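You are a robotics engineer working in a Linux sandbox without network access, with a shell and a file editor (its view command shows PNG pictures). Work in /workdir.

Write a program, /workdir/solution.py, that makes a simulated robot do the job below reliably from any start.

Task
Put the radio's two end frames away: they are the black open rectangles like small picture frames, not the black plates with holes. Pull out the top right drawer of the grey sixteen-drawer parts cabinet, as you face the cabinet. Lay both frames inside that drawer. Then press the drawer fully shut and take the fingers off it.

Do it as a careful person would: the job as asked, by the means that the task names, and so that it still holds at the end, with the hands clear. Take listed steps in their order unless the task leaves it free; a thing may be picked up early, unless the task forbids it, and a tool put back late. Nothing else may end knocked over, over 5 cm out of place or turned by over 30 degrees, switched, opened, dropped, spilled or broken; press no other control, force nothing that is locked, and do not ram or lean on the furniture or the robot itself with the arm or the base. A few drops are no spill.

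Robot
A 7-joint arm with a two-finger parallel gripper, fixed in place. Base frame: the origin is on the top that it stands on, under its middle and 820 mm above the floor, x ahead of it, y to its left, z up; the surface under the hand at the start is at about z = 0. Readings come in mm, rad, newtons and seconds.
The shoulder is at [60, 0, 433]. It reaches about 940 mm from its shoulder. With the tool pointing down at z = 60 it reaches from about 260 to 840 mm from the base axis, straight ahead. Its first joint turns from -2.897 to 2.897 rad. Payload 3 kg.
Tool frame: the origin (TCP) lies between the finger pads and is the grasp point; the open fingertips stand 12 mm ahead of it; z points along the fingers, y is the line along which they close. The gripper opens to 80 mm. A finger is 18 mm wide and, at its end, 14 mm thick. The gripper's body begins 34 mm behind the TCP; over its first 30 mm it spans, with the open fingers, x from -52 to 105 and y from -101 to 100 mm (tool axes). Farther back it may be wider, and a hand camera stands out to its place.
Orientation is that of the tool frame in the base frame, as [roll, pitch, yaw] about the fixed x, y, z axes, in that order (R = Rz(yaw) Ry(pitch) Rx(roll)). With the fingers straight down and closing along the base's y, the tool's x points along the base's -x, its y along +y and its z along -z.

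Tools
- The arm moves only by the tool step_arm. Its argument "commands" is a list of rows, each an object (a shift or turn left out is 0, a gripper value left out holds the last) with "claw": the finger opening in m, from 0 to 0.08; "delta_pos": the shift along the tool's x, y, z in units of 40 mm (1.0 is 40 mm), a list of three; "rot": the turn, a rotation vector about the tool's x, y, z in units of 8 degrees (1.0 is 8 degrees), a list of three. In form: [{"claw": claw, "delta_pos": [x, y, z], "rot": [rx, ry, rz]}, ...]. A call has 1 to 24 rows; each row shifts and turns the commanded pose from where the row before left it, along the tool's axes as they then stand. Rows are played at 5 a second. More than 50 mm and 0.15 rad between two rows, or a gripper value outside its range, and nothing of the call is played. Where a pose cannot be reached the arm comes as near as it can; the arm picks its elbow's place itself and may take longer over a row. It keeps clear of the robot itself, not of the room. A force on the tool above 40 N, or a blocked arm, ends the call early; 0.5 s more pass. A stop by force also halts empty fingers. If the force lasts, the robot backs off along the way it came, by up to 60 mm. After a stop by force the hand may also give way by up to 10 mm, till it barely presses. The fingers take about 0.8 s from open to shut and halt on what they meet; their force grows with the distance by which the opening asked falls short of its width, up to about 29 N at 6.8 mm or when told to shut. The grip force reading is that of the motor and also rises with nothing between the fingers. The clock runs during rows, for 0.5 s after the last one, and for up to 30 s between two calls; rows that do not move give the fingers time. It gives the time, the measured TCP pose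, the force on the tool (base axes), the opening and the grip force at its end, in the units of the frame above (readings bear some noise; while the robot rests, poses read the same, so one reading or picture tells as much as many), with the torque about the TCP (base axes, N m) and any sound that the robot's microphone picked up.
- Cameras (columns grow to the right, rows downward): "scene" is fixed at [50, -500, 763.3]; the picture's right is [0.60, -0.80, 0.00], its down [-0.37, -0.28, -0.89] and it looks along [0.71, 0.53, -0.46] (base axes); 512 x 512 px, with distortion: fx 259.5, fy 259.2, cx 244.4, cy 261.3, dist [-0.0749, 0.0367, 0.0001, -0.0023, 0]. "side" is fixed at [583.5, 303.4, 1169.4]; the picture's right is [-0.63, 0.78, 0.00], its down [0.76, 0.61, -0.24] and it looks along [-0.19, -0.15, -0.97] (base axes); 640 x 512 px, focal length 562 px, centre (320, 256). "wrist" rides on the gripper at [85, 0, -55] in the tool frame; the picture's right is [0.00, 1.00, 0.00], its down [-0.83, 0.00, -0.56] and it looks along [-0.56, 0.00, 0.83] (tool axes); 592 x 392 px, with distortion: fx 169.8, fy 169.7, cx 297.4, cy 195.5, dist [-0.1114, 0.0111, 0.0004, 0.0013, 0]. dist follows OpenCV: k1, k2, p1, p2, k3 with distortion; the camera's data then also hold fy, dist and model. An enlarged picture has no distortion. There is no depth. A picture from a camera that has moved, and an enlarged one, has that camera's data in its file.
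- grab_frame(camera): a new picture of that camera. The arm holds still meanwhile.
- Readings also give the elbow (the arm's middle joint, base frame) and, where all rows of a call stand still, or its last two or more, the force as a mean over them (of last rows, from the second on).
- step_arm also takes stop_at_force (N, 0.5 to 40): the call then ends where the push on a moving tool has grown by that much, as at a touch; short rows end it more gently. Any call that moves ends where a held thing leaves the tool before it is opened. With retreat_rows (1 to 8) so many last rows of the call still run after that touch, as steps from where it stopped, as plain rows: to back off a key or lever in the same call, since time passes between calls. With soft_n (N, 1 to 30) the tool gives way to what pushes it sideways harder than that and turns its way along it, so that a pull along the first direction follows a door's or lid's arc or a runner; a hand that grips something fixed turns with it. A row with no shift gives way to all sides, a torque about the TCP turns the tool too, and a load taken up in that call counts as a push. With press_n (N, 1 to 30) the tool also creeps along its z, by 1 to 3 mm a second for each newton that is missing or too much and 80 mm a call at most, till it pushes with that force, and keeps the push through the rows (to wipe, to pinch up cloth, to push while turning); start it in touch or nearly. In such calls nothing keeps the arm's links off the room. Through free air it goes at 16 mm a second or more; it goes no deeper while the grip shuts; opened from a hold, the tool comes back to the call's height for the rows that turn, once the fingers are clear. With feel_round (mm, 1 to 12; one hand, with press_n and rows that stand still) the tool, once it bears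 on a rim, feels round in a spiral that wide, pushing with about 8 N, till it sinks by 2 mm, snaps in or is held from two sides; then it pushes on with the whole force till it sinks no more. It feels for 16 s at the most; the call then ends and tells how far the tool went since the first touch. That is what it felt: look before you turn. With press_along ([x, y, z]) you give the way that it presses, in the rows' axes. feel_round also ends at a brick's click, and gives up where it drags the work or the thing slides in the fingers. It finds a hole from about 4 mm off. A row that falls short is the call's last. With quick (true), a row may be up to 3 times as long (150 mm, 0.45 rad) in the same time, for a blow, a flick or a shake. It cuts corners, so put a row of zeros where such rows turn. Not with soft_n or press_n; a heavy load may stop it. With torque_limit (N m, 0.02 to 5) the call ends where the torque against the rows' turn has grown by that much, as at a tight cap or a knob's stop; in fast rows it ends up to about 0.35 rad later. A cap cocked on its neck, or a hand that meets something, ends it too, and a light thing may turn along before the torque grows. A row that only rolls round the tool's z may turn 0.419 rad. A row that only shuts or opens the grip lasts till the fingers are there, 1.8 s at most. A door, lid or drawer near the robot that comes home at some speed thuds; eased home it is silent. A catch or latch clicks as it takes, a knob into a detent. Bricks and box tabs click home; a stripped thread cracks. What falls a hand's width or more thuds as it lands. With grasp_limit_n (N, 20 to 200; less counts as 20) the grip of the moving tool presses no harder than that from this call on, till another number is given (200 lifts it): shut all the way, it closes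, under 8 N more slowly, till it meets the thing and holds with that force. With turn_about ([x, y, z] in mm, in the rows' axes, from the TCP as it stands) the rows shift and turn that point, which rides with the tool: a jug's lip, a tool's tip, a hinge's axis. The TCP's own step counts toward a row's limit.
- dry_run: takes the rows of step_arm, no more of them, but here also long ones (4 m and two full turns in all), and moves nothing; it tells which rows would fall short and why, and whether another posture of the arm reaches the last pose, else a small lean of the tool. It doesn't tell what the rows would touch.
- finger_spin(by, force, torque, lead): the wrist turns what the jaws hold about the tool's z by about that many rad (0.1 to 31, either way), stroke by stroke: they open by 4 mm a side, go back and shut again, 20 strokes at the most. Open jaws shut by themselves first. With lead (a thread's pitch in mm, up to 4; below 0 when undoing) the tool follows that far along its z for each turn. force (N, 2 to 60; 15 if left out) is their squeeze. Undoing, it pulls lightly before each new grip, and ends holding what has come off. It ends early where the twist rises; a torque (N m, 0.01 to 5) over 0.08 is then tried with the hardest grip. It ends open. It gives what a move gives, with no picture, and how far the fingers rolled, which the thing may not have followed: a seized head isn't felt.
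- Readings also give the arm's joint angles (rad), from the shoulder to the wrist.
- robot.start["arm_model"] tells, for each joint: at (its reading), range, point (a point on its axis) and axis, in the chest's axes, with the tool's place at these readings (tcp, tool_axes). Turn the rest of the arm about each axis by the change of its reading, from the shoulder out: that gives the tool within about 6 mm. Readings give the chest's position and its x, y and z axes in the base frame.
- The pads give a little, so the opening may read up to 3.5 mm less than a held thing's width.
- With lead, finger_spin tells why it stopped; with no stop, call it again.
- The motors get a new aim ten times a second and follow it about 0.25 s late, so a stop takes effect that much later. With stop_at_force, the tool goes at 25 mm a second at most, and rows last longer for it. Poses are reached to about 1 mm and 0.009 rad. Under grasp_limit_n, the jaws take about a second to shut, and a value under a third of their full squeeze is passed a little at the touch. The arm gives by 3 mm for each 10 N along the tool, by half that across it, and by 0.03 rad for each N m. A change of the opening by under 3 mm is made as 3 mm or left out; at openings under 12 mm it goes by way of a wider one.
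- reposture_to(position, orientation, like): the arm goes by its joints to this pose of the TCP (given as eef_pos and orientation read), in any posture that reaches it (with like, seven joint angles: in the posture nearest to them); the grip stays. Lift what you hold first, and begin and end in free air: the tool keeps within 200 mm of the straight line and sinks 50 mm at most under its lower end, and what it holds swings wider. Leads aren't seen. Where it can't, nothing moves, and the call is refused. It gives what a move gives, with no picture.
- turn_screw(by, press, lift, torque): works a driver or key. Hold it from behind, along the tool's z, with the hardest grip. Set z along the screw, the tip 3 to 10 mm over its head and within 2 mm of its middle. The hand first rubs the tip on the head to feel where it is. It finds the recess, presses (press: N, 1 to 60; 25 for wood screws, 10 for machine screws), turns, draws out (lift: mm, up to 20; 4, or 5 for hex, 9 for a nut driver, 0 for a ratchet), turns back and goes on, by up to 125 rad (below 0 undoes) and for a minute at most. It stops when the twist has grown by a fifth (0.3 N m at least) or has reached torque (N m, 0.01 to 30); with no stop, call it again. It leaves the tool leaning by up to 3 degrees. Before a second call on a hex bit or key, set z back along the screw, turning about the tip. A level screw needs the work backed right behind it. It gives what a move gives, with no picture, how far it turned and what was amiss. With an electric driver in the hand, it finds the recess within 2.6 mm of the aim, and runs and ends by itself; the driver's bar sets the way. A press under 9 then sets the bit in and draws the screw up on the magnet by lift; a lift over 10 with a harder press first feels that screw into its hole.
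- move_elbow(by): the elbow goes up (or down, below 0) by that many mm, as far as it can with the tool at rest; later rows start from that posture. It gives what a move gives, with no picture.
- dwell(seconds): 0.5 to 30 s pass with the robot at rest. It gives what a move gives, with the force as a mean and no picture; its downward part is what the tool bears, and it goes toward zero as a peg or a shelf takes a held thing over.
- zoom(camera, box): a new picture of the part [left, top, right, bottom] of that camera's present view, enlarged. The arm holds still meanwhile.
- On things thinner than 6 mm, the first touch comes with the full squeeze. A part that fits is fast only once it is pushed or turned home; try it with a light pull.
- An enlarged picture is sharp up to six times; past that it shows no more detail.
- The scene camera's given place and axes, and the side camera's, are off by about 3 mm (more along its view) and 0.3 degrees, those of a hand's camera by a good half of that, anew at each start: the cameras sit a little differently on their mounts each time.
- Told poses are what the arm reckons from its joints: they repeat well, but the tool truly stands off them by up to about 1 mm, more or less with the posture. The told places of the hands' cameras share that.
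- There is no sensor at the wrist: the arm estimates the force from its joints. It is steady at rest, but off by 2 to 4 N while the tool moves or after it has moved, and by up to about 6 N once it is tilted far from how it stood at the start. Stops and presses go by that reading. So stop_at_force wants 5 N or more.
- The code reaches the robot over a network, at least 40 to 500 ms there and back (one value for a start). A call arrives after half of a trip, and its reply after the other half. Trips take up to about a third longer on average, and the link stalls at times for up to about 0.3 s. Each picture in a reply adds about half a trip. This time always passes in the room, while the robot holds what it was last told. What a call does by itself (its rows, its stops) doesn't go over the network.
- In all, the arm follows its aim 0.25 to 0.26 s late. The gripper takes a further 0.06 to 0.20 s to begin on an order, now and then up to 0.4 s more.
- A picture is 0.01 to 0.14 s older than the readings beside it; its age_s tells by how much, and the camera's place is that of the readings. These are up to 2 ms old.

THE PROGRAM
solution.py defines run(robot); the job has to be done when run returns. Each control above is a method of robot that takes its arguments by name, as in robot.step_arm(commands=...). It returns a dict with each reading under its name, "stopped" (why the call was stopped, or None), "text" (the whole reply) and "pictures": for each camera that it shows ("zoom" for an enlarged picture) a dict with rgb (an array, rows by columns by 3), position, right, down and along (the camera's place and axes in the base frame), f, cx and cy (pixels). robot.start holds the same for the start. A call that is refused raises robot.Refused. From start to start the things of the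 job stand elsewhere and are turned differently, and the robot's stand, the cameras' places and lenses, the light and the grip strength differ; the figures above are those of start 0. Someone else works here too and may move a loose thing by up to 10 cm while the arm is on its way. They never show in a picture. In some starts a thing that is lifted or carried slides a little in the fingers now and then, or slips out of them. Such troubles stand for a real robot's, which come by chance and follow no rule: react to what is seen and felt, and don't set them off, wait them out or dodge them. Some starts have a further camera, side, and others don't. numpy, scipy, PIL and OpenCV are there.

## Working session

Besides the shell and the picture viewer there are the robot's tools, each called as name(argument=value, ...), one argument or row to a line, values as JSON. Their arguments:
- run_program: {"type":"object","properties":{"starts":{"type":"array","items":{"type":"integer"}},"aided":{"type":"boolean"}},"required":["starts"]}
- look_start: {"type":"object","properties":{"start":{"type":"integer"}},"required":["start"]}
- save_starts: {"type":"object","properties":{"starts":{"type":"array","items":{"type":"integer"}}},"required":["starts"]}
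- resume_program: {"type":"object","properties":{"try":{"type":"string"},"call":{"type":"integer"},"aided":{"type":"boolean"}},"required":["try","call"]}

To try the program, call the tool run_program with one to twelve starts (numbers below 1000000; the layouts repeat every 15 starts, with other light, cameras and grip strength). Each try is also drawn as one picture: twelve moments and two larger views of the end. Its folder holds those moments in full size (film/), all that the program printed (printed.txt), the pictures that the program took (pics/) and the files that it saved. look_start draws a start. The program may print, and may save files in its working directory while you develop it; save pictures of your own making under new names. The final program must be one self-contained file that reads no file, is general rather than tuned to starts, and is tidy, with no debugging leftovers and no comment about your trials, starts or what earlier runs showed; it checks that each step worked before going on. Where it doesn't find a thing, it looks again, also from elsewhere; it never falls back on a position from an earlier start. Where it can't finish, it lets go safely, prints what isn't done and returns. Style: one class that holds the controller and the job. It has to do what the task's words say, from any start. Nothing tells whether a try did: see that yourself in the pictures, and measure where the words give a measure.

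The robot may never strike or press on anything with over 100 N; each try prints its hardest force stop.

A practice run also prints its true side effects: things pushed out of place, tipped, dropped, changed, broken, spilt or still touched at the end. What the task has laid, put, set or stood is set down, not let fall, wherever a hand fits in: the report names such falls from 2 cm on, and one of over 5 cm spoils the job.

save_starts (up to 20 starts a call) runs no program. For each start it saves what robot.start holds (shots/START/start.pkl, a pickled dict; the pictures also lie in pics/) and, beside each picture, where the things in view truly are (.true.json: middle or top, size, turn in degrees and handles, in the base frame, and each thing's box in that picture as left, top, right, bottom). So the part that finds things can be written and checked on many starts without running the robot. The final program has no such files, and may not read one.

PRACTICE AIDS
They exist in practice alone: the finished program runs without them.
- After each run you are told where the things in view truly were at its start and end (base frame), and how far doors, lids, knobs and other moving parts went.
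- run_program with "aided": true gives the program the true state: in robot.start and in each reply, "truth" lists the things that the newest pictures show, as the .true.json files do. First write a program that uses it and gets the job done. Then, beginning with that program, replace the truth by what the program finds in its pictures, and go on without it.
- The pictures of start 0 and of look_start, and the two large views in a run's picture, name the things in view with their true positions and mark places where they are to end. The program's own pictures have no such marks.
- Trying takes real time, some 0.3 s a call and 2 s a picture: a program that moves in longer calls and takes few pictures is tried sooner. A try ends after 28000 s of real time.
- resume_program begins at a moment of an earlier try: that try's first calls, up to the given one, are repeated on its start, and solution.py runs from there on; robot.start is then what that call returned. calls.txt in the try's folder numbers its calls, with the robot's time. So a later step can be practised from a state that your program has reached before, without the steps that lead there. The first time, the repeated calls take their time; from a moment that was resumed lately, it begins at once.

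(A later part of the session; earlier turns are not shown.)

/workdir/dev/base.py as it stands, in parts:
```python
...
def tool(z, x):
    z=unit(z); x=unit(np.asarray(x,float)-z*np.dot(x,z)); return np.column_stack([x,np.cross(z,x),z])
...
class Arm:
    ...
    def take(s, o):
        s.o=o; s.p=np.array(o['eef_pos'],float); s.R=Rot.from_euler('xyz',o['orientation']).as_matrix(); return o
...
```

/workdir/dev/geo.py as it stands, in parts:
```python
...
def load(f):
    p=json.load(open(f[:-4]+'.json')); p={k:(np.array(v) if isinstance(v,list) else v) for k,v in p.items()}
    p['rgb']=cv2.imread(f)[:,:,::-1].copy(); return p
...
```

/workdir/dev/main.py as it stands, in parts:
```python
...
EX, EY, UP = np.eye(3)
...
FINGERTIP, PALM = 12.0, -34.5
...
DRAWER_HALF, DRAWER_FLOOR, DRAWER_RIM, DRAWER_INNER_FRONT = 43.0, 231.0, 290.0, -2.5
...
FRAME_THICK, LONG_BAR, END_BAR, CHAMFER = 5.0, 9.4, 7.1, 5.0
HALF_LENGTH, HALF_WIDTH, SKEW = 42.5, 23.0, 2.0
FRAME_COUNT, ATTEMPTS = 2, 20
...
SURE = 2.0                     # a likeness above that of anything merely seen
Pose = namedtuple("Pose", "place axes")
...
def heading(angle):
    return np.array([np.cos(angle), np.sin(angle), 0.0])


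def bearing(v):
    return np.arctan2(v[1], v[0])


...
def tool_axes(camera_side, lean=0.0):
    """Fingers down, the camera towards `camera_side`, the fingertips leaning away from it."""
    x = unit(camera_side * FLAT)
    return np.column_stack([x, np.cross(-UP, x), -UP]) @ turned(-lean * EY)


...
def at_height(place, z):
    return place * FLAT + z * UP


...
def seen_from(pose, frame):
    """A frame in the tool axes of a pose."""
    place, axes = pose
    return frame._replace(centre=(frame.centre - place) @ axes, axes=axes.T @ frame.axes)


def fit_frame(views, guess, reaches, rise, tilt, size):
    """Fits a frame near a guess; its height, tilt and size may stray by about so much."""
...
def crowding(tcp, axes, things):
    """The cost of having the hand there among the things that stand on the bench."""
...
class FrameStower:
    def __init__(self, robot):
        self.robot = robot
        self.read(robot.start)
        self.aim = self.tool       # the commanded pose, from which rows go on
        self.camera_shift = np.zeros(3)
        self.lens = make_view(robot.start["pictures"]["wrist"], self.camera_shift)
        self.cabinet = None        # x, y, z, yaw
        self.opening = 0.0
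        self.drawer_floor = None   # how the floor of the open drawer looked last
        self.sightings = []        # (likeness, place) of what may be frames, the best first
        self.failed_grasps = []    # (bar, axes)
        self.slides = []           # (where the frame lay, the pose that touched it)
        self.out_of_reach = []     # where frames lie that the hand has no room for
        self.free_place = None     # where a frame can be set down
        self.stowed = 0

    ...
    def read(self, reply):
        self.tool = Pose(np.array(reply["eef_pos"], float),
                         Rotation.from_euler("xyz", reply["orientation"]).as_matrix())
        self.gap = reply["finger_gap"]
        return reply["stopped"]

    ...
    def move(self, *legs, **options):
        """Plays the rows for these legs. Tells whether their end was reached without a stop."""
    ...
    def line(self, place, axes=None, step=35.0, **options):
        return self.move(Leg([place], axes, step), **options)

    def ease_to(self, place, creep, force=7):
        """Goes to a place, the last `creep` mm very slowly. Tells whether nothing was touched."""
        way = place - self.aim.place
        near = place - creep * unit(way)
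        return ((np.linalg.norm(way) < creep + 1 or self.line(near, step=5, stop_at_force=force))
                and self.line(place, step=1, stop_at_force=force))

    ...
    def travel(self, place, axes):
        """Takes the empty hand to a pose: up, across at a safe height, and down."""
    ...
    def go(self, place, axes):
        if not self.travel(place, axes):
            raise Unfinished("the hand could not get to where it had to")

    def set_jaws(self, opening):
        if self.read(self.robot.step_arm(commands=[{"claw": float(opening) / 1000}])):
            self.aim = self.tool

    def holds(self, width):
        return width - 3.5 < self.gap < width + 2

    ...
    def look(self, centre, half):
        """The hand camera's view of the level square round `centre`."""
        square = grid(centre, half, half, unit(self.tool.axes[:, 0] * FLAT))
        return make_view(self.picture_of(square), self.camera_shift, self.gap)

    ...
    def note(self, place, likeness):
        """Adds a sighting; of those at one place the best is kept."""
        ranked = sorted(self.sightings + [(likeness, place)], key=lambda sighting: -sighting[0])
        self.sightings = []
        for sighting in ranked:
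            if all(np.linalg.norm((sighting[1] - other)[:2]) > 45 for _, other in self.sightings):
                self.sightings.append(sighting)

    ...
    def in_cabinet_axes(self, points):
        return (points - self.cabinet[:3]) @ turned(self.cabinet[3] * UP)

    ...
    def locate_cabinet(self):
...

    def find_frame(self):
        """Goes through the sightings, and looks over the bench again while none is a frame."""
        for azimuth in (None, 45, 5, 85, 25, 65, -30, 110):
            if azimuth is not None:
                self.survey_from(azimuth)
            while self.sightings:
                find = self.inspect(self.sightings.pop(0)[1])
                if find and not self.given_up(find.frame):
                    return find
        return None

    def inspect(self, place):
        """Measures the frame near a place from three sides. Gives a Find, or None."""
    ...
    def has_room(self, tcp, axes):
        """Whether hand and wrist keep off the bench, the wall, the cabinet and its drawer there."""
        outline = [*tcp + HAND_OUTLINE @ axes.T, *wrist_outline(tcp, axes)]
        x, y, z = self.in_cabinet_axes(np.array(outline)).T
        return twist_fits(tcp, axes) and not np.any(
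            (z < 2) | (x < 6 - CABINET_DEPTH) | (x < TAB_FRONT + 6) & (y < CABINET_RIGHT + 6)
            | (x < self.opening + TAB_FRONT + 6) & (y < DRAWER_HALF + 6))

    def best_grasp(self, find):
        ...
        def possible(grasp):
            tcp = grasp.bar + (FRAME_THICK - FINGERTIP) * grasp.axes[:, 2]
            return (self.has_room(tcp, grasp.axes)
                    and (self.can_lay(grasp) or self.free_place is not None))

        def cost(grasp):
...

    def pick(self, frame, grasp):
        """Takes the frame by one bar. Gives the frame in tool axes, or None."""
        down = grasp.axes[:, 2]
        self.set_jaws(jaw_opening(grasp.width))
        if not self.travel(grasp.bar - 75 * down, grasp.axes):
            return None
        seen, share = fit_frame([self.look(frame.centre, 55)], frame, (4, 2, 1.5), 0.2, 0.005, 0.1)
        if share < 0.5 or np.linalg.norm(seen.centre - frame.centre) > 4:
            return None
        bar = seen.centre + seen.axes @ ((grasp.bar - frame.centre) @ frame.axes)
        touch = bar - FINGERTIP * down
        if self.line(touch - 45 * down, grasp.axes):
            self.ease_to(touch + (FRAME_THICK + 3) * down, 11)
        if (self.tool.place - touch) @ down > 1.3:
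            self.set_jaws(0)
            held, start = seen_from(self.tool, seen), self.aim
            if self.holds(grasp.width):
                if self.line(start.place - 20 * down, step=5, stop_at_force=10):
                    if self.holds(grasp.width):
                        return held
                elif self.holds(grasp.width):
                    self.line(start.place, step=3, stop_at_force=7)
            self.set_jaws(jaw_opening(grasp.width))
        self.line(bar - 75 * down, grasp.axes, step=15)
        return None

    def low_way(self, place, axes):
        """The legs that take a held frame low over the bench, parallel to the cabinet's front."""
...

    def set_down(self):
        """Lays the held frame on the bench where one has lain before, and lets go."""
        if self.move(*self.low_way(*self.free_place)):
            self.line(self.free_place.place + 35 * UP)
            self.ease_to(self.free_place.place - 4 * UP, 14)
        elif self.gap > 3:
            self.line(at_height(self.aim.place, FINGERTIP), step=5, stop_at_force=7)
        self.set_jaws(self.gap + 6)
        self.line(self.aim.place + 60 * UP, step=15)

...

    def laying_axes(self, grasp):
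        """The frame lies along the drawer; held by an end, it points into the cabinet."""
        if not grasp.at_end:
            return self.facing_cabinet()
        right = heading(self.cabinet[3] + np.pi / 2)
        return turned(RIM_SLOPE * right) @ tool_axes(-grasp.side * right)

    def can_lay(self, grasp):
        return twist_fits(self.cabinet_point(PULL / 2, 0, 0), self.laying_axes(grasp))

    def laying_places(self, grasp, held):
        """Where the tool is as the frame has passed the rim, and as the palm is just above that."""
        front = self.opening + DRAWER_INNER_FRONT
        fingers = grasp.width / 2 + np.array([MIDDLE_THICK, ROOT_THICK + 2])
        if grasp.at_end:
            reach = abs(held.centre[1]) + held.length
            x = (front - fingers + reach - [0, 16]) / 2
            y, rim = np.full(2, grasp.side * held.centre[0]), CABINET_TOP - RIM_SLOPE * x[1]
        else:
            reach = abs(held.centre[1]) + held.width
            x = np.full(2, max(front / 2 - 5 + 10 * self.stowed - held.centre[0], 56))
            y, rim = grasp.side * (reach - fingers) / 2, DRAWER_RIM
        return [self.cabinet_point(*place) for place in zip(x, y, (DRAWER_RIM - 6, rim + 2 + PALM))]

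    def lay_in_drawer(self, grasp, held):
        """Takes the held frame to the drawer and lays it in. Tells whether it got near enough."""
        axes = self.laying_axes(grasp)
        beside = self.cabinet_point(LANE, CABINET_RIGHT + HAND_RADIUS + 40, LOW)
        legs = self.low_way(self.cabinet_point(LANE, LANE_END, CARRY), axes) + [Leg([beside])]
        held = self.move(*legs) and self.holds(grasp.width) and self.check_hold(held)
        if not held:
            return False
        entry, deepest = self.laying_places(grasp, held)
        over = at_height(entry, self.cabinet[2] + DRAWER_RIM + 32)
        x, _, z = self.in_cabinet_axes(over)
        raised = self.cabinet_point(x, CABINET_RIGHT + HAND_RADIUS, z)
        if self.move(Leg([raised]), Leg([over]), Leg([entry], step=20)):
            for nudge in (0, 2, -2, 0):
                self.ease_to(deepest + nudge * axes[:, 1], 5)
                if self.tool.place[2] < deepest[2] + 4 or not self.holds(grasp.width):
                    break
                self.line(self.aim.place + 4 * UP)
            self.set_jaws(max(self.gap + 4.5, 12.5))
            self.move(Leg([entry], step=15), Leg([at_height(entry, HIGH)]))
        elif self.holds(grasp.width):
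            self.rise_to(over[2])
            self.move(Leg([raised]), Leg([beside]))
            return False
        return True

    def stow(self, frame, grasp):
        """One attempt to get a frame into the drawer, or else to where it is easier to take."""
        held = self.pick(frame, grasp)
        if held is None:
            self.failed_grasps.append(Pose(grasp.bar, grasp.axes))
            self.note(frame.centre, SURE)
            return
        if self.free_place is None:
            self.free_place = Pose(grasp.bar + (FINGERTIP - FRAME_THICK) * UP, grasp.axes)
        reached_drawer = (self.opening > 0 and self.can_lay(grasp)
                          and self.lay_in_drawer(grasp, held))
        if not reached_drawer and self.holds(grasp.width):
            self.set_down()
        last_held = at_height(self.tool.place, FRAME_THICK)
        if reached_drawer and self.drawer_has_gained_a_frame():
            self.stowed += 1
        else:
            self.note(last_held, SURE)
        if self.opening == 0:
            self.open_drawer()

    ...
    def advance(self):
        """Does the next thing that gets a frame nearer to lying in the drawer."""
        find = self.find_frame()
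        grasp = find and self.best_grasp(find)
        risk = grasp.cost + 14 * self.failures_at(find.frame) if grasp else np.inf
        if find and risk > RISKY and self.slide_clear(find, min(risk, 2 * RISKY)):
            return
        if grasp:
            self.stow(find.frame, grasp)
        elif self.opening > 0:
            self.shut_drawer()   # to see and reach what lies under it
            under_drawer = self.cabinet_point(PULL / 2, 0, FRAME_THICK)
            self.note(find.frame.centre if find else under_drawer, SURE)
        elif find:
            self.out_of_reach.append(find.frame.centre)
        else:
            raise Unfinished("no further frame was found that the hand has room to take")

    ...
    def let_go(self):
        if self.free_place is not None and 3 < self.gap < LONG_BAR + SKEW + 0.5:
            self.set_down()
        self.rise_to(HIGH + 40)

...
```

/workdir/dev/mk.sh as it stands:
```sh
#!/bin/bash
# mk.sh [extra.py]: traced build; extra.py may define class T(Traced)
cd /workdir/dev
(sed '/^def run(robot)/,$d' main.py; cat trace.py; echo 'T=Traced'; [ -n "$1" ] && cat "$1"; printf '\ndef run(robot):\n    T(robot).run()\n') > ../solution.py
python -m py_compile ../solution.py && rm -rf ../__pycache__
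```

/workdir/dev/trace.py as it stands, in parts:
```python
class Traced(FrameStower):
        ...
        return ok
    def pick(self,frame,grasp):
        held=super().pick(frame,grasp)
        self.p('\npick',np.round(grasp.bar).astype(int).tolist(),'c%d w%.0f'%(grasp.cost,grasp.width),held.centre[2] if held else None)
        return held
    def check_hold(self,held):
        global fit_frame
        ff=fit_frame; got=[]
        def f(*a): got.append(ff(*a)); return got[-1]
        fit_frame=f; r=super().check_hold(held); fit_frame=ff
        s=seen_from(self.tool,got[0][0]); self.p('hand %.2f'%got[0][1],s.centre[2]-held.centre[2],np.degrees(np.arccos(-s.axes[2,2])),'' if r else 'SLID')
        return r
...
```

View /workdir/dev/m.png

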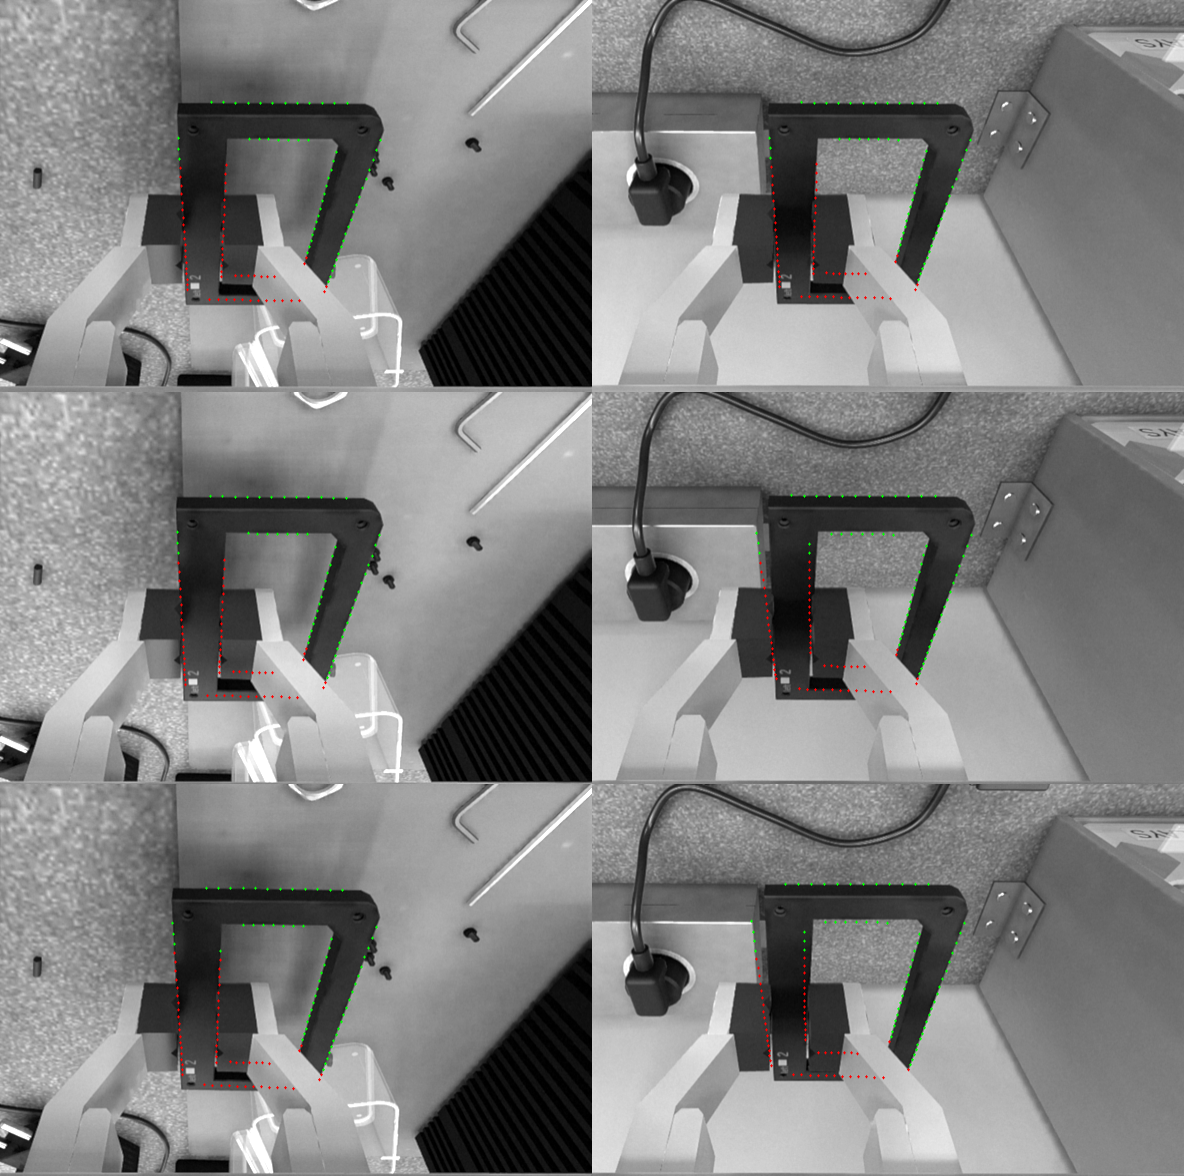

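```bash
cd /workdir; cp dev/main.py dev/main_v6.py; python - <<'E'
p='dev/main.py'; s=open(p).read()
def rep(a,b,n=1):
    global s
    assert s.count(a)==n,(s.count(a),a)
    s=s.replace(a,b)
rep('''        self.free_place = None     # where a frame can be set down
''','''        self.free_places = []      # (cost, Find) of where frames were taken from
        self.held = None           # the frame in the fingers, in tool axes
''')
rep('''    def find_frame(self):''','''    def next_sighting(self):
        """Of the likeliest the one nearest to the drawer, so that no frame passes over another."""
        distances = [np.linalg.norm(place - self.cabinet[:3])
                     for _, place in self.sightings[:FRAME_COUNT - self.stowed]]
        return self.sightings.pop(int(np.argmin(distances)))[1]

    def find_frame(self):''')
rep('self.inspect(self.sightings.pop(0)[1])','self.inspect(self.next_sighting())')
rep('''            return (self.has_room(tcp, grasp.axes)
                    and (self.can_lay(grasp) or self.free_place is not None))
''','''            return self.has_room(tcp, grasp.axes) and (self.can_lay(grasp) or self.free_places)
''')
rep('''        """Takes the frame by one bar. Gives the frame in tool axes, or None."""''','''        """Takes the frame by one bar and lifts it a little. Tells whether it is held."""''')
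rep('''        if not self.travel(grasp.bar - 75 * down, grasp.axes):
            return None
''','''        if not self.travel(grasp.bar - 75 * down, grasp.axes):
            return False
''')
rep('''        if share < 0.5 or np.linalg.norm(seen.centre - frame.centre) > 4:
            return None
''','''        if share < 0.5 or np.linalg.norm(seen.centre - frame.centre) > 4:
            return False
''')
rep('''                    if self.holds(grasp.width):
                        return held
''','''                    if self.holds(grasp.width):
                        self.held = held
                        return True
''')
rep('''        self.line(bar - 75 * down, grasp.axes, step=15)
        return None
''','''        self.line(bar - 75 * down, grasp.axes, step=15)
        return False
''')
a=s.index('    def set_down(self)'); b=s.index('    def laying_axes(self')
s=s[:a]+'''    def resting_poses(self):
        """Poses that lay the held frame just where one has lain before, with their costs."""
        for (cost, (frame, things, _)), half_turn in product(self.free_places, (0, np.pi)):
            yaw = bearing(frame.axes[:, 0]) + half_turn + bearing(self.held.axes[:, 0])
            axes = tool_axes(heading(yaw))
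            place = frame.centre - axes @ self.held.centre
            cost += crowding(place, axes, things) + np.linalg.norm(place - self.aim.place) / 40
            yield cost + 1000 * (not self.has_room(place + 3 * UP, axes)), Pose(place, axes)

    def set_down(self):
        """Lays the held frame on the bench and lets go."""
        place, axes = min(self.resting_poses(), key=lambda option: option[0])[1]
        if self.move(*self.low_way(place, axes)):
            self.line(place + 35 * UP)
            self.ease_to(place - 5 * UP, 15)
        elif self.gap > 3:
            self.line(at_height(self.aim.place, FINGERTIP), step=5, stop_at_force=7)
        self.release(self.gap + 6)
        self.line(self.aim.place + 60 * UP, step=15)

    def release(self, opening):
        self.set_jaws(opening)
        self.held = None

    def check_hold(self):
        """Looks at the frame in the fingers. Tells whether it still sits well."""
        (place, axes), held = self.tool, self.held
        expected = held._replace(centre=place + axes @ held.centre, axes=axes @ held.axes)
        view = self.look(expected.centre, 55)
        seen, share = fit_frame([view], expected, (6, 3, 1.5), 3, 0.06, 0.1)
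        seen = seen_from(self.tool, seen)
        deep = seen.centre[2] < max(held.centre[2] + 2.4, FINGERTIP - 1.2)
        return share > 0.55 and deep and seen.axes[2, 2] < -0.985

'''+s[b:]
rep('''    def laying_places(self, grasp, held):''','''    def laying_places(self, grasp):''')
rep('''        front = self.opening + DRAWER_INNER_FRONT
''','''        held, front = self.held, self.opening + DRAWER_INNER_FRONT
''')
rep('''    def lay_in_drawer(self, grasp, held):''','''    def lay_in_drawer(self, grasp):''')
rep('''        held = self.move(*legs) and self.holds(grasp.width) and self.check_hold(held)
        if not held:
            return False
        entry, deepest = self.laying_places(grasp, held)
''','''        if not (self.move(*legs) and self.holds(grasp.width) and self.check_hold()):
            return False
        entry, deepest = self.laying_places(grasp)
''')
rep('''            self.set_jaws(max(self.gap + 4.5, 12.5))''','''            self.release(max(self.gap + 4.5, 12.5))''')
a=s.index('    def stow(self'); b=s.index('        last_held = ')
s=s[:a]+'''    def stow(self, find, grasp):
        """One attempt to get a frame into the drawer, or else to where it is easier to take."""
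        if not self.pick(find.frame, grasp):
            self.failed_grasps.append(Pose(grasp.bar, grasp.axes))
            self.note(find.frame.centre, SURE)
            return
        ready = self.opening > 0 and self.can_lay(grasp)
        if ready or not self.free_places:
            self.free_places.append((grasp.cost, find))
        reached_drawer = ready and self.lay_in_drawer(grasp)
        if self.held and self.holds(grasp.width):
            self.set_down()
        self.held = None
'''+s[b:]
rep('self.stow(find.frame, grasp)','self.stow(find, grasp)')
rep('''        if self.free_place is not None and 3 < self.gap < LONG_BAR + SKEW + 0.5:
''','''        if self.held and self.gap > 3:
''')
open(p,'w').write(s)
t=open('dev/trace.py').read()
a=t.index('    def pick('); b=t.index('    def set_jaws(')
t=t[:a]+'''    def pick(self,frame,grasp):
        ok=super().pick(frame,grasp)
        self.p('\\npick',np.round(self.in_cabinet_axes(frame.centre)).astype(int).tolist(),'c%d w%.0f'%(grasp.cost,grasp.width),self.held.centre[2] if ok else 'FAIL','' if self.can_lay(grasp) else 'NOLAY')
        return ok
    def check_hold(self):
        r=super().check_hold()
        self.p('ok' if r else 'SLID')
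        return r
'''+t[b:]
open('dev/trace.py','w').write(t)
E
grep -n "free_place\b" dev/main.py; cat > dev/exp14.py <<'E'
class Proxy:
    def __init__(s,r): s.r=r; s.Refused=r.Refused; s.start=r.start; s.truth=[]
    def __getattr__(s,n):
        f=getattr(s.r,n)
        def g(**k):
            r=f(**k)
            if n=='zoom' and 'truth' in r: s.truth=[t for t in r['truth'] if t['name']=='end frame']
            return r
        return g
import pickle
class T(Traced):
    log=[]; k=0; centre=None
    def __init__(s,robot): super().__init__(Proxy(robot))
    def probe(s,c,tag,held=None):
        place,axes=s.tool
        v=s.look(c,55)
        t=min(s.robot.truth,key=lambda t:np.linalg.norm(np.array(t['centre'])-place))
        if tag!='closed': s.p(place[2]-t['centre'][2]-2.5)
        v={k:x for k,x in v.items() if k!='log'}
        s.log.append(dict(k=s.k,tag=tag,view=v,held=held and tuple(held),tool=tuple(s.tool),truth=t,shift=s.camera_shift,gap=s.gap))
    def set_jaws(s,o):
        super().set_jaws(o)
        if o==0 and s.centre is not None and s.gap>3: s.probe(s.centre,'closed')
    def pick(s,frame,grasp):
        s.centre=frame.centre; ok=super().pick(frame,grasp); s.centre=None
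        if ok: s.probe(s.tool.place+s.tool.axes@s.held.centre,'lifted',s.held)
        return ok
    def check_hold(s):
        s.probe(s.tool.place+s.tool.axes@s.held.centre,'150',s.held)
        return False
    def put_frames_in(s):
        s.locate_cabinet(); s.opening=1e-3; s.drawer_floor=0
        try:
            for s.k in range(6):
                s.advance()
                if s.k==2:
                    s.sightings=[x for x in s.sightings if x[0]<SURE]; s.free_places=[]; s.stowed=1
        finally:
            s.opening=0; s.stowed=2
            pickle.dump(s.log,open('log.pkl','wb'))
E
dev/mk.sh exp14.py
```

```text
(no output)
```

run_program(
  starts=[97,12,200,201,4,8],
  aided=true,
)

```text
start 97: the program ran to its end; ended at 297 s after 181 calls; force stops 0; side effects: charge plug was pushed out of place; adapter cord was pushed out of place; picture: runs/039_start97/film.png
truly, at the start (base frame, mm): top right parts cabinet drawer middle [212.0, 728.0, 248.0], slid to 0.0 (shut 0.0, open 125.0); end frame middle [406.0, 185.0, 4.0], turned -42.0 degrees; end frame middle [474.0, 330.0, 5.0], turned -143.0 degrees
truly, at the end (base frame, mm): top right parts cabinet drawer middle [212.0, 728.0, 248.0], slid to 0.0 (shut 0.0, open 125.0); end frame middle [407.0, 185.0, 4.0], turned -42.0 degrees; top right parts cabinet drawer inside top [213.0, 729.0, 231.0], turned -45.0 degrees; end frame middle [454.0, 342.0, 5.0], turned 24.0 degrees; clear screw box lid middle [325.0, 253.0, 56.0], turned to 95.0 degrees (shut 0.0, open 175.0); clear screw box middle [309.0, 219.0, 14.0], turned -27.0 degrees; silicone work mat middle [337.0, 113.0, 2.0], turned -42.0 degrees; open radio middle [250.0, 117.0, 25.0], turned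 -45.0 degrees; aerial end panel middle [510.0, 95.0, 2.0], turned -56.0 degrees; crocodile clip middle [262.0, 318.0, 21.0], turned -136.0 degrees; knurled coax adapter middle [235.0, 295.0, 23.0], turned 44.0 degrees; black fineliner middle [232.0, 348.0, 42.0], turned 140.0 degrees; braided jack plug middle [260.0, 328.0, 21.0], turned 34.0 degrees; crocodile clip middle [250.0, 335.0, 21.0], turned 46.0 degrees; hexagon coax adapter middle [226.0, 308.0, 23.0], turned -134.0 degrees; adapter's barrel plug middle [498.0, 366.0, 5.0], turned -155.0 degrees
truly, parts that move: top right parts cabinet drawer slides from 0 (shut) to 125 (open) mm: 0 at the start, 0 to 0 on the way, 0 at the end; clear screw box lid turns from 0 (shut) to 175 (open) degrees: 95 at the start, 95 to 95 on the way, 95 at the end; top third parts cabinet drawer slides from 0 (shut) to 125 (open) mm: 0 at the start, 0 to 0 on the way, 0 at the end; top second parts cabinet drawer slides from 0 (shut) to 125 (open) mm: 0 at the start, 0 to 0 on the way, 0 at the end; second third parts cabinet drawer slides from 0 (shut) to 125 (open) mm: 0 at the start, 0 to 0 on the way, 0 at the end; second right parts cabinet drawer slides from 0 (shut) to 125 (open) mm: 0 at the start, 0 to 0 on the way, 0 at the end; second second parts cabinet drawer slides from 0 (shut) to 125 (open) mm: 0 at the start, 0 to 0 on the way, 0 at the end; top left parts cabinet drawer slides from 0 (shut) to 125 (open) mm: 0 at the start, 0 to 0 on the way, 0 at the end

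pick [23, 467, 8] c0 w12 4.9  | 5.0 | 7.4 | found off [476, 334, 8] 5.1 | 
pick [20, 466, 9] c0 w11 4.3  | 3.2 | 4.1 | found off [473, 331, 7] 9.2 | 
pick [24, 466, 7] c1 w7 6.2  | 7.0 | 4.6 | 
pick [173, 521, 6] c1 w11 8.7  | 7.7 | 7.8 | found off [406, 185, 6] 0.4 | 
pick [174, 521, 6] c1 w11 8.0  | 7.0 | 6.9 | found off [406, 186, 6] 0.2 | 
pick [174, 521, 6] c0 w11 8.1  | 7.7 | 7.7 | wrist (134, [4.0, 217.0, 150.0], -0.27) |

start 12: the program ran to its end; ended at 249 s after 161 calls; force stops 1, the hardest at 40 N; side effects: none; picture: runs/039_start12/film.png
truly, at the start (base frame, mm): top right parts cabinet drawer middle [665.0, 364.0, 248.0], slid to 0.0 (shut 0.0, open 125.0); end frame middle [418.0, -156.0, 4.0], turned -87.0 degrees; end frame middle [588.0, -33.0, 3.0], turned -88.0 degrees; top third parts cabinet drawer middle [665.0, 461.0, 248.0], slid to 0.0 (shut 0.0, open 125.0)
truly, at the end (base frame, mm): top right parts cabinet drawer middle [665.0, 364.0, 248.0], slid to 0.0 (shut 0.0, open 125.0); end frame middle [589.0, 7.0, 6.0], turned -141.0 degrees; end frame middle [594.0, -36.0, 3.0], turned -99.0 degrees; cell charger plug middle [687.0, 60.0, 36.0], turned -90.0 degrees; clear screw box lid middle [409.0, -52.0, 56.0], turned to 95.0 degrees (shut 0.0, open 175.0); mains adapter middle [500.0, 1.0, 13.0], turned -143.0 degrees; charger's contact lid middle [529.0, 235.0, 67.0], turned to -0.0 degrees (shut 0.0, open 110.0); black fineliner middle [410.0, 82.0, 42.0], turned 94.0 degrees; cell charger cord middle [598.0, 134.0, 12.0]; clear nut tub middle [491.0, 84.0, 12.0], turned -91.0 degrees; crocodile clip middle [414.0, 60.0, 21.0], turned 1.0 degrees; crocodile clip middle [410.0, 39.0, 21.0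], turned 179.0 degrees; braided jack plug middle [416.0, 48.0, 21.0], turned -11.0 degrees; second right parts cabinet drawer middle [665.0, 364.0, 175.0], slid to 0.0 (shut 0.0, open 125.0); relay middle [431.0, 49.0, 10.0], turned -91.0 degrees; hexagon coax adapter middle [416.0, 82.0, 8.0], turned -91.0 degrees
truly, parts that move: top right parts cabinet drawer slides from 0 (shut) to 125 (open) mm: 0 at the start, 0 to 0 on the way, 0 at the end; top third parts cabinet drawer slides from 0 (shut) to 125 (open) mm: 0 at the start, 0 to 0 on the way, 0 at the end; top second parts cabinet drawer slides from 0 (shut) to 125 (open) mm: 0 at the start, 0 to 0 on the way, 0 at the end; second third parts cabinet drawer slides from 0 (shut) to 125 (open) mm: 0 at the start, 0 to 0 on the way, 0 at the end; second right parts cabinet drawer slides from 0 (shut) to 125 (open) mm: 0 at the start, 0 to 0 on the way, 0 at the end; second second parts cabinet drawer slides from 0 (shut) to 125 (open) mm: 0 at the start, 0 to 0 on the way, 0 at the end; top left parts cabinet drawer slides from 0 (shut) to 125 (open) mm: 0 at the start, 0 to 0 on the way, 0 at the end; clear screw box lid turns from 0 (shut) to 175 (open) degrees: 95 at the start, 95 to 95 on the way, 95 at the end

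pick [4, 397, 6] c21 w7 7.8  | 6.5 | STOP 63.8
 [588, 10, 109] stopped in row 4: the held thing left the tool; the commanded pose is  | SHORT [588.3, 9.6, 108.6] [587.9, 148.0, 148.4] | found off [593, -34, 2] 0.6 | 
pick [-1, 399, 4] c6 w11 9.7  | 7.3 | 6.9 | found off [594, -35, 3] 0.1 | STOP 135.1 [588, -73, 12] stopped in row 11: the force on the tool passed its limit at 40 N (the | 
pick [-1, 401, 5] c16 w7 9.0  | 6.9 | 3.6 | STOP 147.2 [588, -72, 46] stopped in row 3: the held thing left the tool; the commanded pose is  | SHORT [588.2, -72.1, 45.9] [588.5, -71.8, 46.1] | 
pick [174, 521, 6] c1 w11 8.9  | 6.8 | STOP 187.3 [588, 23, 108] stopped in row 14: the held thing left the tool; the commanded pose is | SHORT [588.3, 22.6, 108.5] [587.9, 148.0, 148.4] | 
pick [5, 357, 8] c10 w7 5.8  | 4.6 | 4.9 | found off [589, 9, 8] 6.5 | 
pick [4, 357, 9] c5 w7 FAIL  | wrist (92, [5.0, 217.0, 150.0], 0.2) |

start 200: the program ran to its end; ended at 274 s after 172 calls; force stops 0; side effects: none; picture: runs/039_start200/film.png
truly, at the start (base frame, mm): top right parts cabinet drawer middle [665.0, 364.0, 248.0], slid to 0.0 (shut 0.0, open 125.0); end frame middle [418.0, -156.0, 4.0], turned -87.0 degrees; end frame middle [605.0, -64.0, 3.0], turned -74.0 degrees
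truly, at the end (base frame, mm): top right parts cabinet drawer middle [665.0, 364.0, 248.0], slid to 0.0 (shut 0.0, open 125.0); end frame middle [415.0, -156.0, 4.0], turned -88.0 degrees; top right parts cabinet drawer inside top [667.0, 364.0, 231.0], turned -90.0 degrees; end frame middle [606.0, -65.0, 3.0], turned -74.0 degrees; clear screw box lid middle [409.0, -52.0, 56.0], turned to 95.0 degrees (shut 0.0, open 175.0); clear screw box middle [373.0, -64.0, 14.0], turned -72.0 degrees; silicone work mat middle [318.0, -158.0, 2.0], turned -87.0 degrees; open radio middle [260.0, -94.0, 25.0], turned -90.0 degrees; adapter cord middle [522.0, -187.0, 3.0]; aerial end panel middle [427.0, -294.0, 2.0], turned -101.0 degrees; battery pack middle [255.0, -258.0, 9.0], turned -89.0 degrees; knurled coax adapter middle [375.0, 42.0, 23.0], turned -1.0 degrees; crocodile clip middle [410.0, 39.0, 21.0], turned 179.0 degrees; back cover middle [260.0, -266.0, 4.0], turned -89.0 degrees; mains adapter middle [500.0, 1.0, 13.0], turned -143.0 degrees; black fineliner middle [410.0, 82.0, 42.0], turned 94.0 degrees
truly, parts that move: top right parts cabinet drawer slides from 0 (shut) to 125 (open) mm: 0 at the start, 0 to 0 on the way, 0 at the end; top third parts cabinet drawer slides from 0 (shut) to 125 (open) mm: 0 at the start, 0 to 0 on the way, 0 at the end; top second parts cabinet drawer slides from 0 (shut) to 125 (open) mm: 0 at the start, 0 to 0 on the way, 0 at the end; second third parts cabinet drawer slides from 0 (shut) to 125 (open) mm: 0 at the start, 0 to 0 on the way, 0 at the end; second right parts cabinet drawer slides from 0 (shut) to 125 (open) mm: 0 at the start, 0 to 0 on the way, 0 at the end; second second parts cabinet drawer slides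 from 0 (shut) to 125 (open) mm: 0 at the start, 0 to 0 on the way, 0 at the end; clear screw box lid turns from 0 (shut) to 175 (open) degrees: 95 at the start, 95 to 95 on the way, 95 at the end; charger's contact lid turns from 0 (shut) to 110 (open) degrees: -0 at the start, -0 to -0 on the way, -0 at the end

pick [-12, 428, 4] c6 w12 10.4  | 8.8 | 8.0 | found off [605, -66, 3] 0.7 | 
pick [-12, 428, 4] c6 w12 9.7  | 7.3 | 9.8 | found off [603, -67, 5] 0.5 | 
pick [-10, 429, 6] c15 w7 7.8  | 7.4 | 4.1 | 
pick [176, 519, 8] c1 w11 7.6  | 7.1 | 11.9 | found off [414, -157, 6] 1.1 | 
pick [178, 520, 8] c1 w11 7.8  | 7.4 | TEXT 232.1 heard: thud | STOP 232.1 [586, 3, 109] stopped in row 14: the held thing left the tool; the commanded pose is | SHORT [586.5, 3.2, 109.3] [587.7, 144.7, 148.6] | found off [572, -8, 16] 14.5 | 
pick [20, 370, 17] c24 w7 5.5  | 10.7 | 5.6 | wrist (79, [6.0, 218.0, 150.0], 0.35) |

start 201: the program ran to its end; ended at 327 s after 167 calls; force stops 1, the hardest at 40 N; side effects: sleeve offcut was pushed out of place; picture: runs/039_start201/film.png
truly, at the start (base frame, mm): top right parts cabinet drawer middle [247.0, 693.0, 248.0], slid to 0.0 (shut 0.0, open 125.0); end frame middle [441.0, 150.0, 4.0], turned -42.0 degrees; top right parts cabinet drawer inside top [249.0, 694.0, 231.0], turned -45.0 degrees; end frame middle [537.0, 288.0, 5.0], turned -154.0 degrees
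truly, at the end (base frame, mm): top right parts cabinet drawer middle [247.0, 693.0, 248.0], slid to 0.0 (shut 0.0, open 125.0); end frame middle [476.0, 211.0, 3.0], turned -64.0 degrees; top right parts cabinet drawer inside top [249.0, 694.0, 231.0], turned -45.0 degrees; end frame middle [539.0, 288.0, 5.0], turned 27.0 degrees; clear screw box lid middle [361.0, 217.0, 56.0], turned to 95.0 degrees (shut 0.0, open 175.0); adapter cord middle [537.0, 202.0, 3.0]; clear screw box middle [344.0, 184.0, 14.0], turned -27.0 degrees; mains adapter middle [388.0, 318.0, 13.0], turned -97.0 degrees; dark hex key middle [448.0, 53.0, 2.0], turned -77.0 degrees; silicone work mat middle [372.0, 78.0, 2.0], turned -42.0 degrees; aerial end panel middle [546.0, 59.0, 2.0], turned -56.0 degrees; soldering station plug middle [675.0, 297.0, 36.0], turned -45.0 degrees; black fineliner middle [268.0, 313.0, 42.0], turned 140.0 degrees; open radio middle [286.0, 82.0, 25.0], turned -45.0 degrees; hexagon coax adapter middle [261.0, 272.0, 23.0], turned -134.0 degrees; jack end panel middle [591.0, 25.0, 3.0], turned -73.0 degrees
truly, parts that move: top right parts cabinet drawer slides from 0 (shut) to 125 (open) mm: 0 at the start, 0 to 0 on the way, 0 at the end; clear screw box lid turns from 0 (shut) to 175 (open) degrees: 95 at the start, 95 to 95 on the way, 95 at the end; top third parts cabinet drawer slides from 0 (shut) to 125 (open) mm: 0 at the start, 0 to 0 on the way, 0 at the end; top second parts cabinet drawer slides from 0 (shut) to 125 (open) mm: 0 at the start, 0 to 0 on the way, 0 at the end; second third parts cabinet drawer slides from 0 (shut) to 125 (open) mm: 0 at the start, 0 to 0 on the way, 0 at the end; second right parts cabinet drawer slides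 from 0 (shut) to 125 (open) mm: 0 at the start, 0 to 0 on the way, 0 at the end; second second parts cabinet drawer slides from 0 (shut) to 125 (open) mm: 0 at the start, 0 to 0 on the way, 0 at the end; top left parts cabinet drawer slides from 0 (shut) to 125 (open) mm: 0 at the start, 0 to 0 on the way, 0 at the end

pick [8, 490, 7] c0 w11 6.1  | 6.0 | 5.4 | found off [537, 289, 6] 2.7 | 
pick [8, 490, 7] c0 w11 6.1  | 5.6 | 5.4 | found off [537, 288, 9] 2.8 | STOP 171.5 [547, 274, 13] stopped in row 1: the force on the tool passed its limit at 40 N (the  | 
pick [8, 491, 10] c0 w12 FAIL  | 
pick [173, 521, 7] c1 w11 7.8  | 7.2 | 8.3 | found off [442, 150, 5] 1.5 | 
pick [173, 521, 6] c1 w11 8.6  | 6.4 | 6.4 | TEXT 269.5 heard: thud | STOP 269.5 [502, 212, 110] stopped in row 13: the held thing left the tool; the commanded pose is | SHORT [501.6, 212.1, 109.8] [453.2, 164.0, 109.5] | found off [477, 211, 5] 0.9 | 
pick [106, 503, 6] c2 w7 8.7  | 8.8 | 10.9 | wrist (113, [4.0, 218.0, 150.0], -0.1) |

start 4: the program ran to its end; ended at 303 s after 179 calls; force stops 0; side effects: none; picture: runs/039_start4/film.png
truly, at the start (base frame, mm): top right parts cabinet drawer middle [665.0, 364.0, 248.0], slid to 0.0 (shut 0.0, open 125.0); end frame middle [418.0, -156.0, 4.0], turned -87.0 degrees; end frame middle [574.0, -115.0, 4.0], turned 80.0 degrees; red toroid core middle [639.0, 464.0, 235.0], turned -80.0 degrees; top third parts cabinet drawer middle [665.0, 461.0, 248.0], slid to 0.0 (shut 0.0, open 125.0); second right parts cabinet drawer middle [665.0, 364.0, 175.0], slid to 0.0 (shut 0.0, open 125.0)
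truly, at the end (base frame, mm): top right parts cabinet drawer middle [665.0, 364.0, 248.0], slid to 0.0 (shut 0.0, open 125.0); end frame middle [422.0, -157.0, 4.0], turned -87.0 degrees; top right parts cabinet drawer inside top [667.0, 364.0, 231.0], turned -90.0 degrees; end frame middle [576.0, -115.0, 5.0], turned -100.0 degrees; clear screw box lid middle [409.0, -52.0, 56.0], turned to 95.0 degrees (shut 0.0, open 175.0); adapter cord middle [522.0, -187.0, 3.0]; clear screw box middle [373.0, -64.0, 14.0], turned -72.0 degrees; silicone work mat middle [318.0, -158.0, 2.0], turned -87.0 degrees; aerial end panel middle [427.0, -294.0, 2.0], turned -101.0 degrees; mains adapter middle [500.0, 1.0, 13.0], turned -143.0 degrees; open radio middle [260.0, -94.0, 25.0], turned -90.0 degrees; crocodile clip middle [410.0, 39.0, 21.0], turned 179.0 degrees; knurled coax adapter middle [375.0, 42.0, 23.0], turned -1.0 degrees; black fineliner middle [410.0, 82.0, 42.0], turned 94.0 degrees; braided jack plug middle [416.0, 48.0, 21.0], turned -11.0 degrees; soldering station plug middle [687.0, -218.0, 36.0], turned -90.0 degrees
truly, parts that move: top right parts cabinet drawer slides from 0 (shut) to 125 (open) mm: 0 at the start, 0 to 0 on the way, 0 at the end; top third parts cabinet drawer slides from 0 (shut) to 125 (open) mm: 0 at the start, 0 to 0 on the way, 0 at the end; second right parts cabinet drawer slides from 0 (shut) to 125 (open) mm: 0 at the start, 0 to 0 on the way, 0 at the end; top second parts cabinet drawer slides from 0 (shut) to 125 (open) mm: 0 at the start, 0 to 0 on the way, 0 at the end; second third parts cabinet drawer slides from 0 (shut) to 125 (open) mm: 0 at the start, 0 to 0 on the way, 0 at the end; second second parts cabinet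 drawer slides from 0 (shut) to 125 (open) mm: 0 at the start, 0 to 0 on the way, 0 at the end; top left parts cabinet drawer slides from 0 (shut) to 125 (open) mm: 0 at the start, 0 to 0 on the way, 0 at the end; clear screw box lid turns from 0 (shut) to 175 (open) degrees: 95 at the start, 95 to 95 on the way, 95 at the end

pick [19, 479, 7] c28 w7 9.1  | 7.6 | 7.8 | found off [575, -115, 7] 4.9 | 
pick [19, 479, 8] c26 w11 5.5  | 5.9 | 6.0 | found off [576, -117, 6] 5.2 | 
pick [18, 480, 7] c1 w12 6.0  | 5.9 | 5.3 | 
pick [175, 521, 6] c1 w11 8.8  | 7.3 | 7.7 | found off [421, -159, 6] 0.6 | 
pick [174, 522, 7] c1 w11 7.9  | 6.8 | 7.6 | found off [422, -158, 5] 1.1 | 
pick [172, 522, 6] c1 w11 8.4  | 7.4 | 6.8 | wrist (79, [5.0, 219.0, 151.0], 0.36) |

start 8: the program ran to its end; ended at 294 s after 179 calls; force stops 0; side effects: none; picture: runs/039_start8/film.png
truly, at the start (base frame, mm): top right parts cabinet drawer middle [247.0, 693.0, 248.0], slid to 0.0 (shut 0.0, open 125.0); end frame middle [441.0, 150.0, 4.0], turned -42.0 degrees; end frame middle [559.0, 258.0, 5.0], turned -142.0 degrees
truly, at the end (base frame, mm): top right parts cabinet drawer middle [247.0, 693.0, 248.0], slid to 0.0 (shut 0.0, open 125.0); end frame middle [440.0, 149.0, 4.0], turned -42.0 degrees; end frame middle [559.0, 258.0, 5.0], turned -143.0 degrees; clear screw box lid middle [361.0, 217.0, 56.0], turned to 95.0 degrees (shut 0.0, open 175.0); clear screw box middle [344.0, 184.0, 14.0], turned -27.0 degrees; adapter cord middle [537.0, 202.0, 3.0]; silicone work mat middle [372.0, 78.0, 2.0], turned -42.0 degrees; aerial end panel middle [545.0, 59.0, 2.0], turned -56.0 degrees; open radio middle [286.0, 82.0, 25.0], turned -45.0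 degrees; mains adapter middle [388.0, 318.0, 13.0], turned -97.0 degrees; crocodile clip middle [298.0, 282.0, 21.0], turned -136.0 degrees; black fineliner middle [268.0, 313.0, 42.0], turned 140.0 degrees; braided jack plug middle [295.0, 293.0, 21.0], turned 34.0 degrees; crocodile clip middle [286.0, 300.0, 21.0], turned 46.0 degrees; jack end panel middle [591.0, 25.0, 3.0], turned -73.0 degrees; battery pack middle [398.0, -37.0, 9.0], turned -44.0 degrees
truly, parts that move: top right parts cabinet drawer slides from 0 (shut) to 125 (open) mm: 0 at the start, 0 to 0 on the way, 0 at the end; clear screw box lid turns from 0 (shut) to 175 (open) degrees: 95 at the start, 95 to 95 on the way, 95 at the end; top third parts cabinet drawer slides from 0 (shut) to 125 (open) mm: 0 at the start, 0 to 0 on the way, 0 at the end; top second parts cabinet drawer slides from 0 (shut) to 125 (open) mm: 0 at the start, 0 to 0 on the way, 0 at the end; second third parts cabinet drawer slides from 0 (shut) to 125 (open) mm: 0 at the start, 0 to 0 on the way, 0 at the end; second right parts cabinet drawer slides from 0 (shut) to 125 (open) mm: 0 at the start, 0 to 0 on the way, 0 at the end; second second parts cabinet drawer slides from 0 (shut) to 125 (open) mm: 0 at the start, 0 to 0 on the way, 0 at the end; top left parts cabinet drawer slides from 0 (shut) to 125 (open) mm: 0 at the start, 0 to 0 on the way, 0 at the end

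pick [16, 527, 8] c0 w11 5.4  | 5.3 | 4.8 | found off [561, 257, 6] 3.2 | 
pick [16, 529, 7] c0 w11 6.1  | 5.0 | 5.4 | found off [560, 257, 6] 3.0 | 
pick [16, 528, 7] c0 w12 6.6  | 5.7 | 5.7 | 
pick [177, 520, 9] c1 w11 6.6  | 7.5 | 7.1 | found off [441, 149, 7] 0.8 | 
pick [177, 520, 8] c1 w11 7.0  | 7.1 | 7.0 | found off [440, 149, 6] 1.1 | 
pick [177, 519, 7] c1 w11 7.5  | 6.9 | 6.9 | wrist (105, [4.0, 218.0, 149.0], -0.02) |
```

```bash
cd /workdir; cat > dev/t28.py <<'E'
import sys,pickle,cv2,numpy as np
L=pickle.load(open(f'/workdir/runs/{sys.argv[1]}/log.pkl','rb'))
ks=[int(k) for k in sys.argv[2:]]
ims=[]
for k in ks:
    row=[]
    for tag in ('closed','lifted','150'):
        e=[e for e in L if e['k']==k and e['tag']==tag]
        im=np.zeros((330,500),np.uint8) if not e else cv2.resize(np.uint8(np.clip(e[0]['view']['grey']*1.8,0,255)),(500,330))
        cv2.putText(im,f'{k} {tag}',(3,14),0,0.5,255,1); row.append(im)
    ims.append(np.hstack(row))
cv2.imwrite('/workdir/dev/m.png',np.vstack(ims))
E
python dev/t28.py 039_start97 0 1 2
```

```text
(no output)
```

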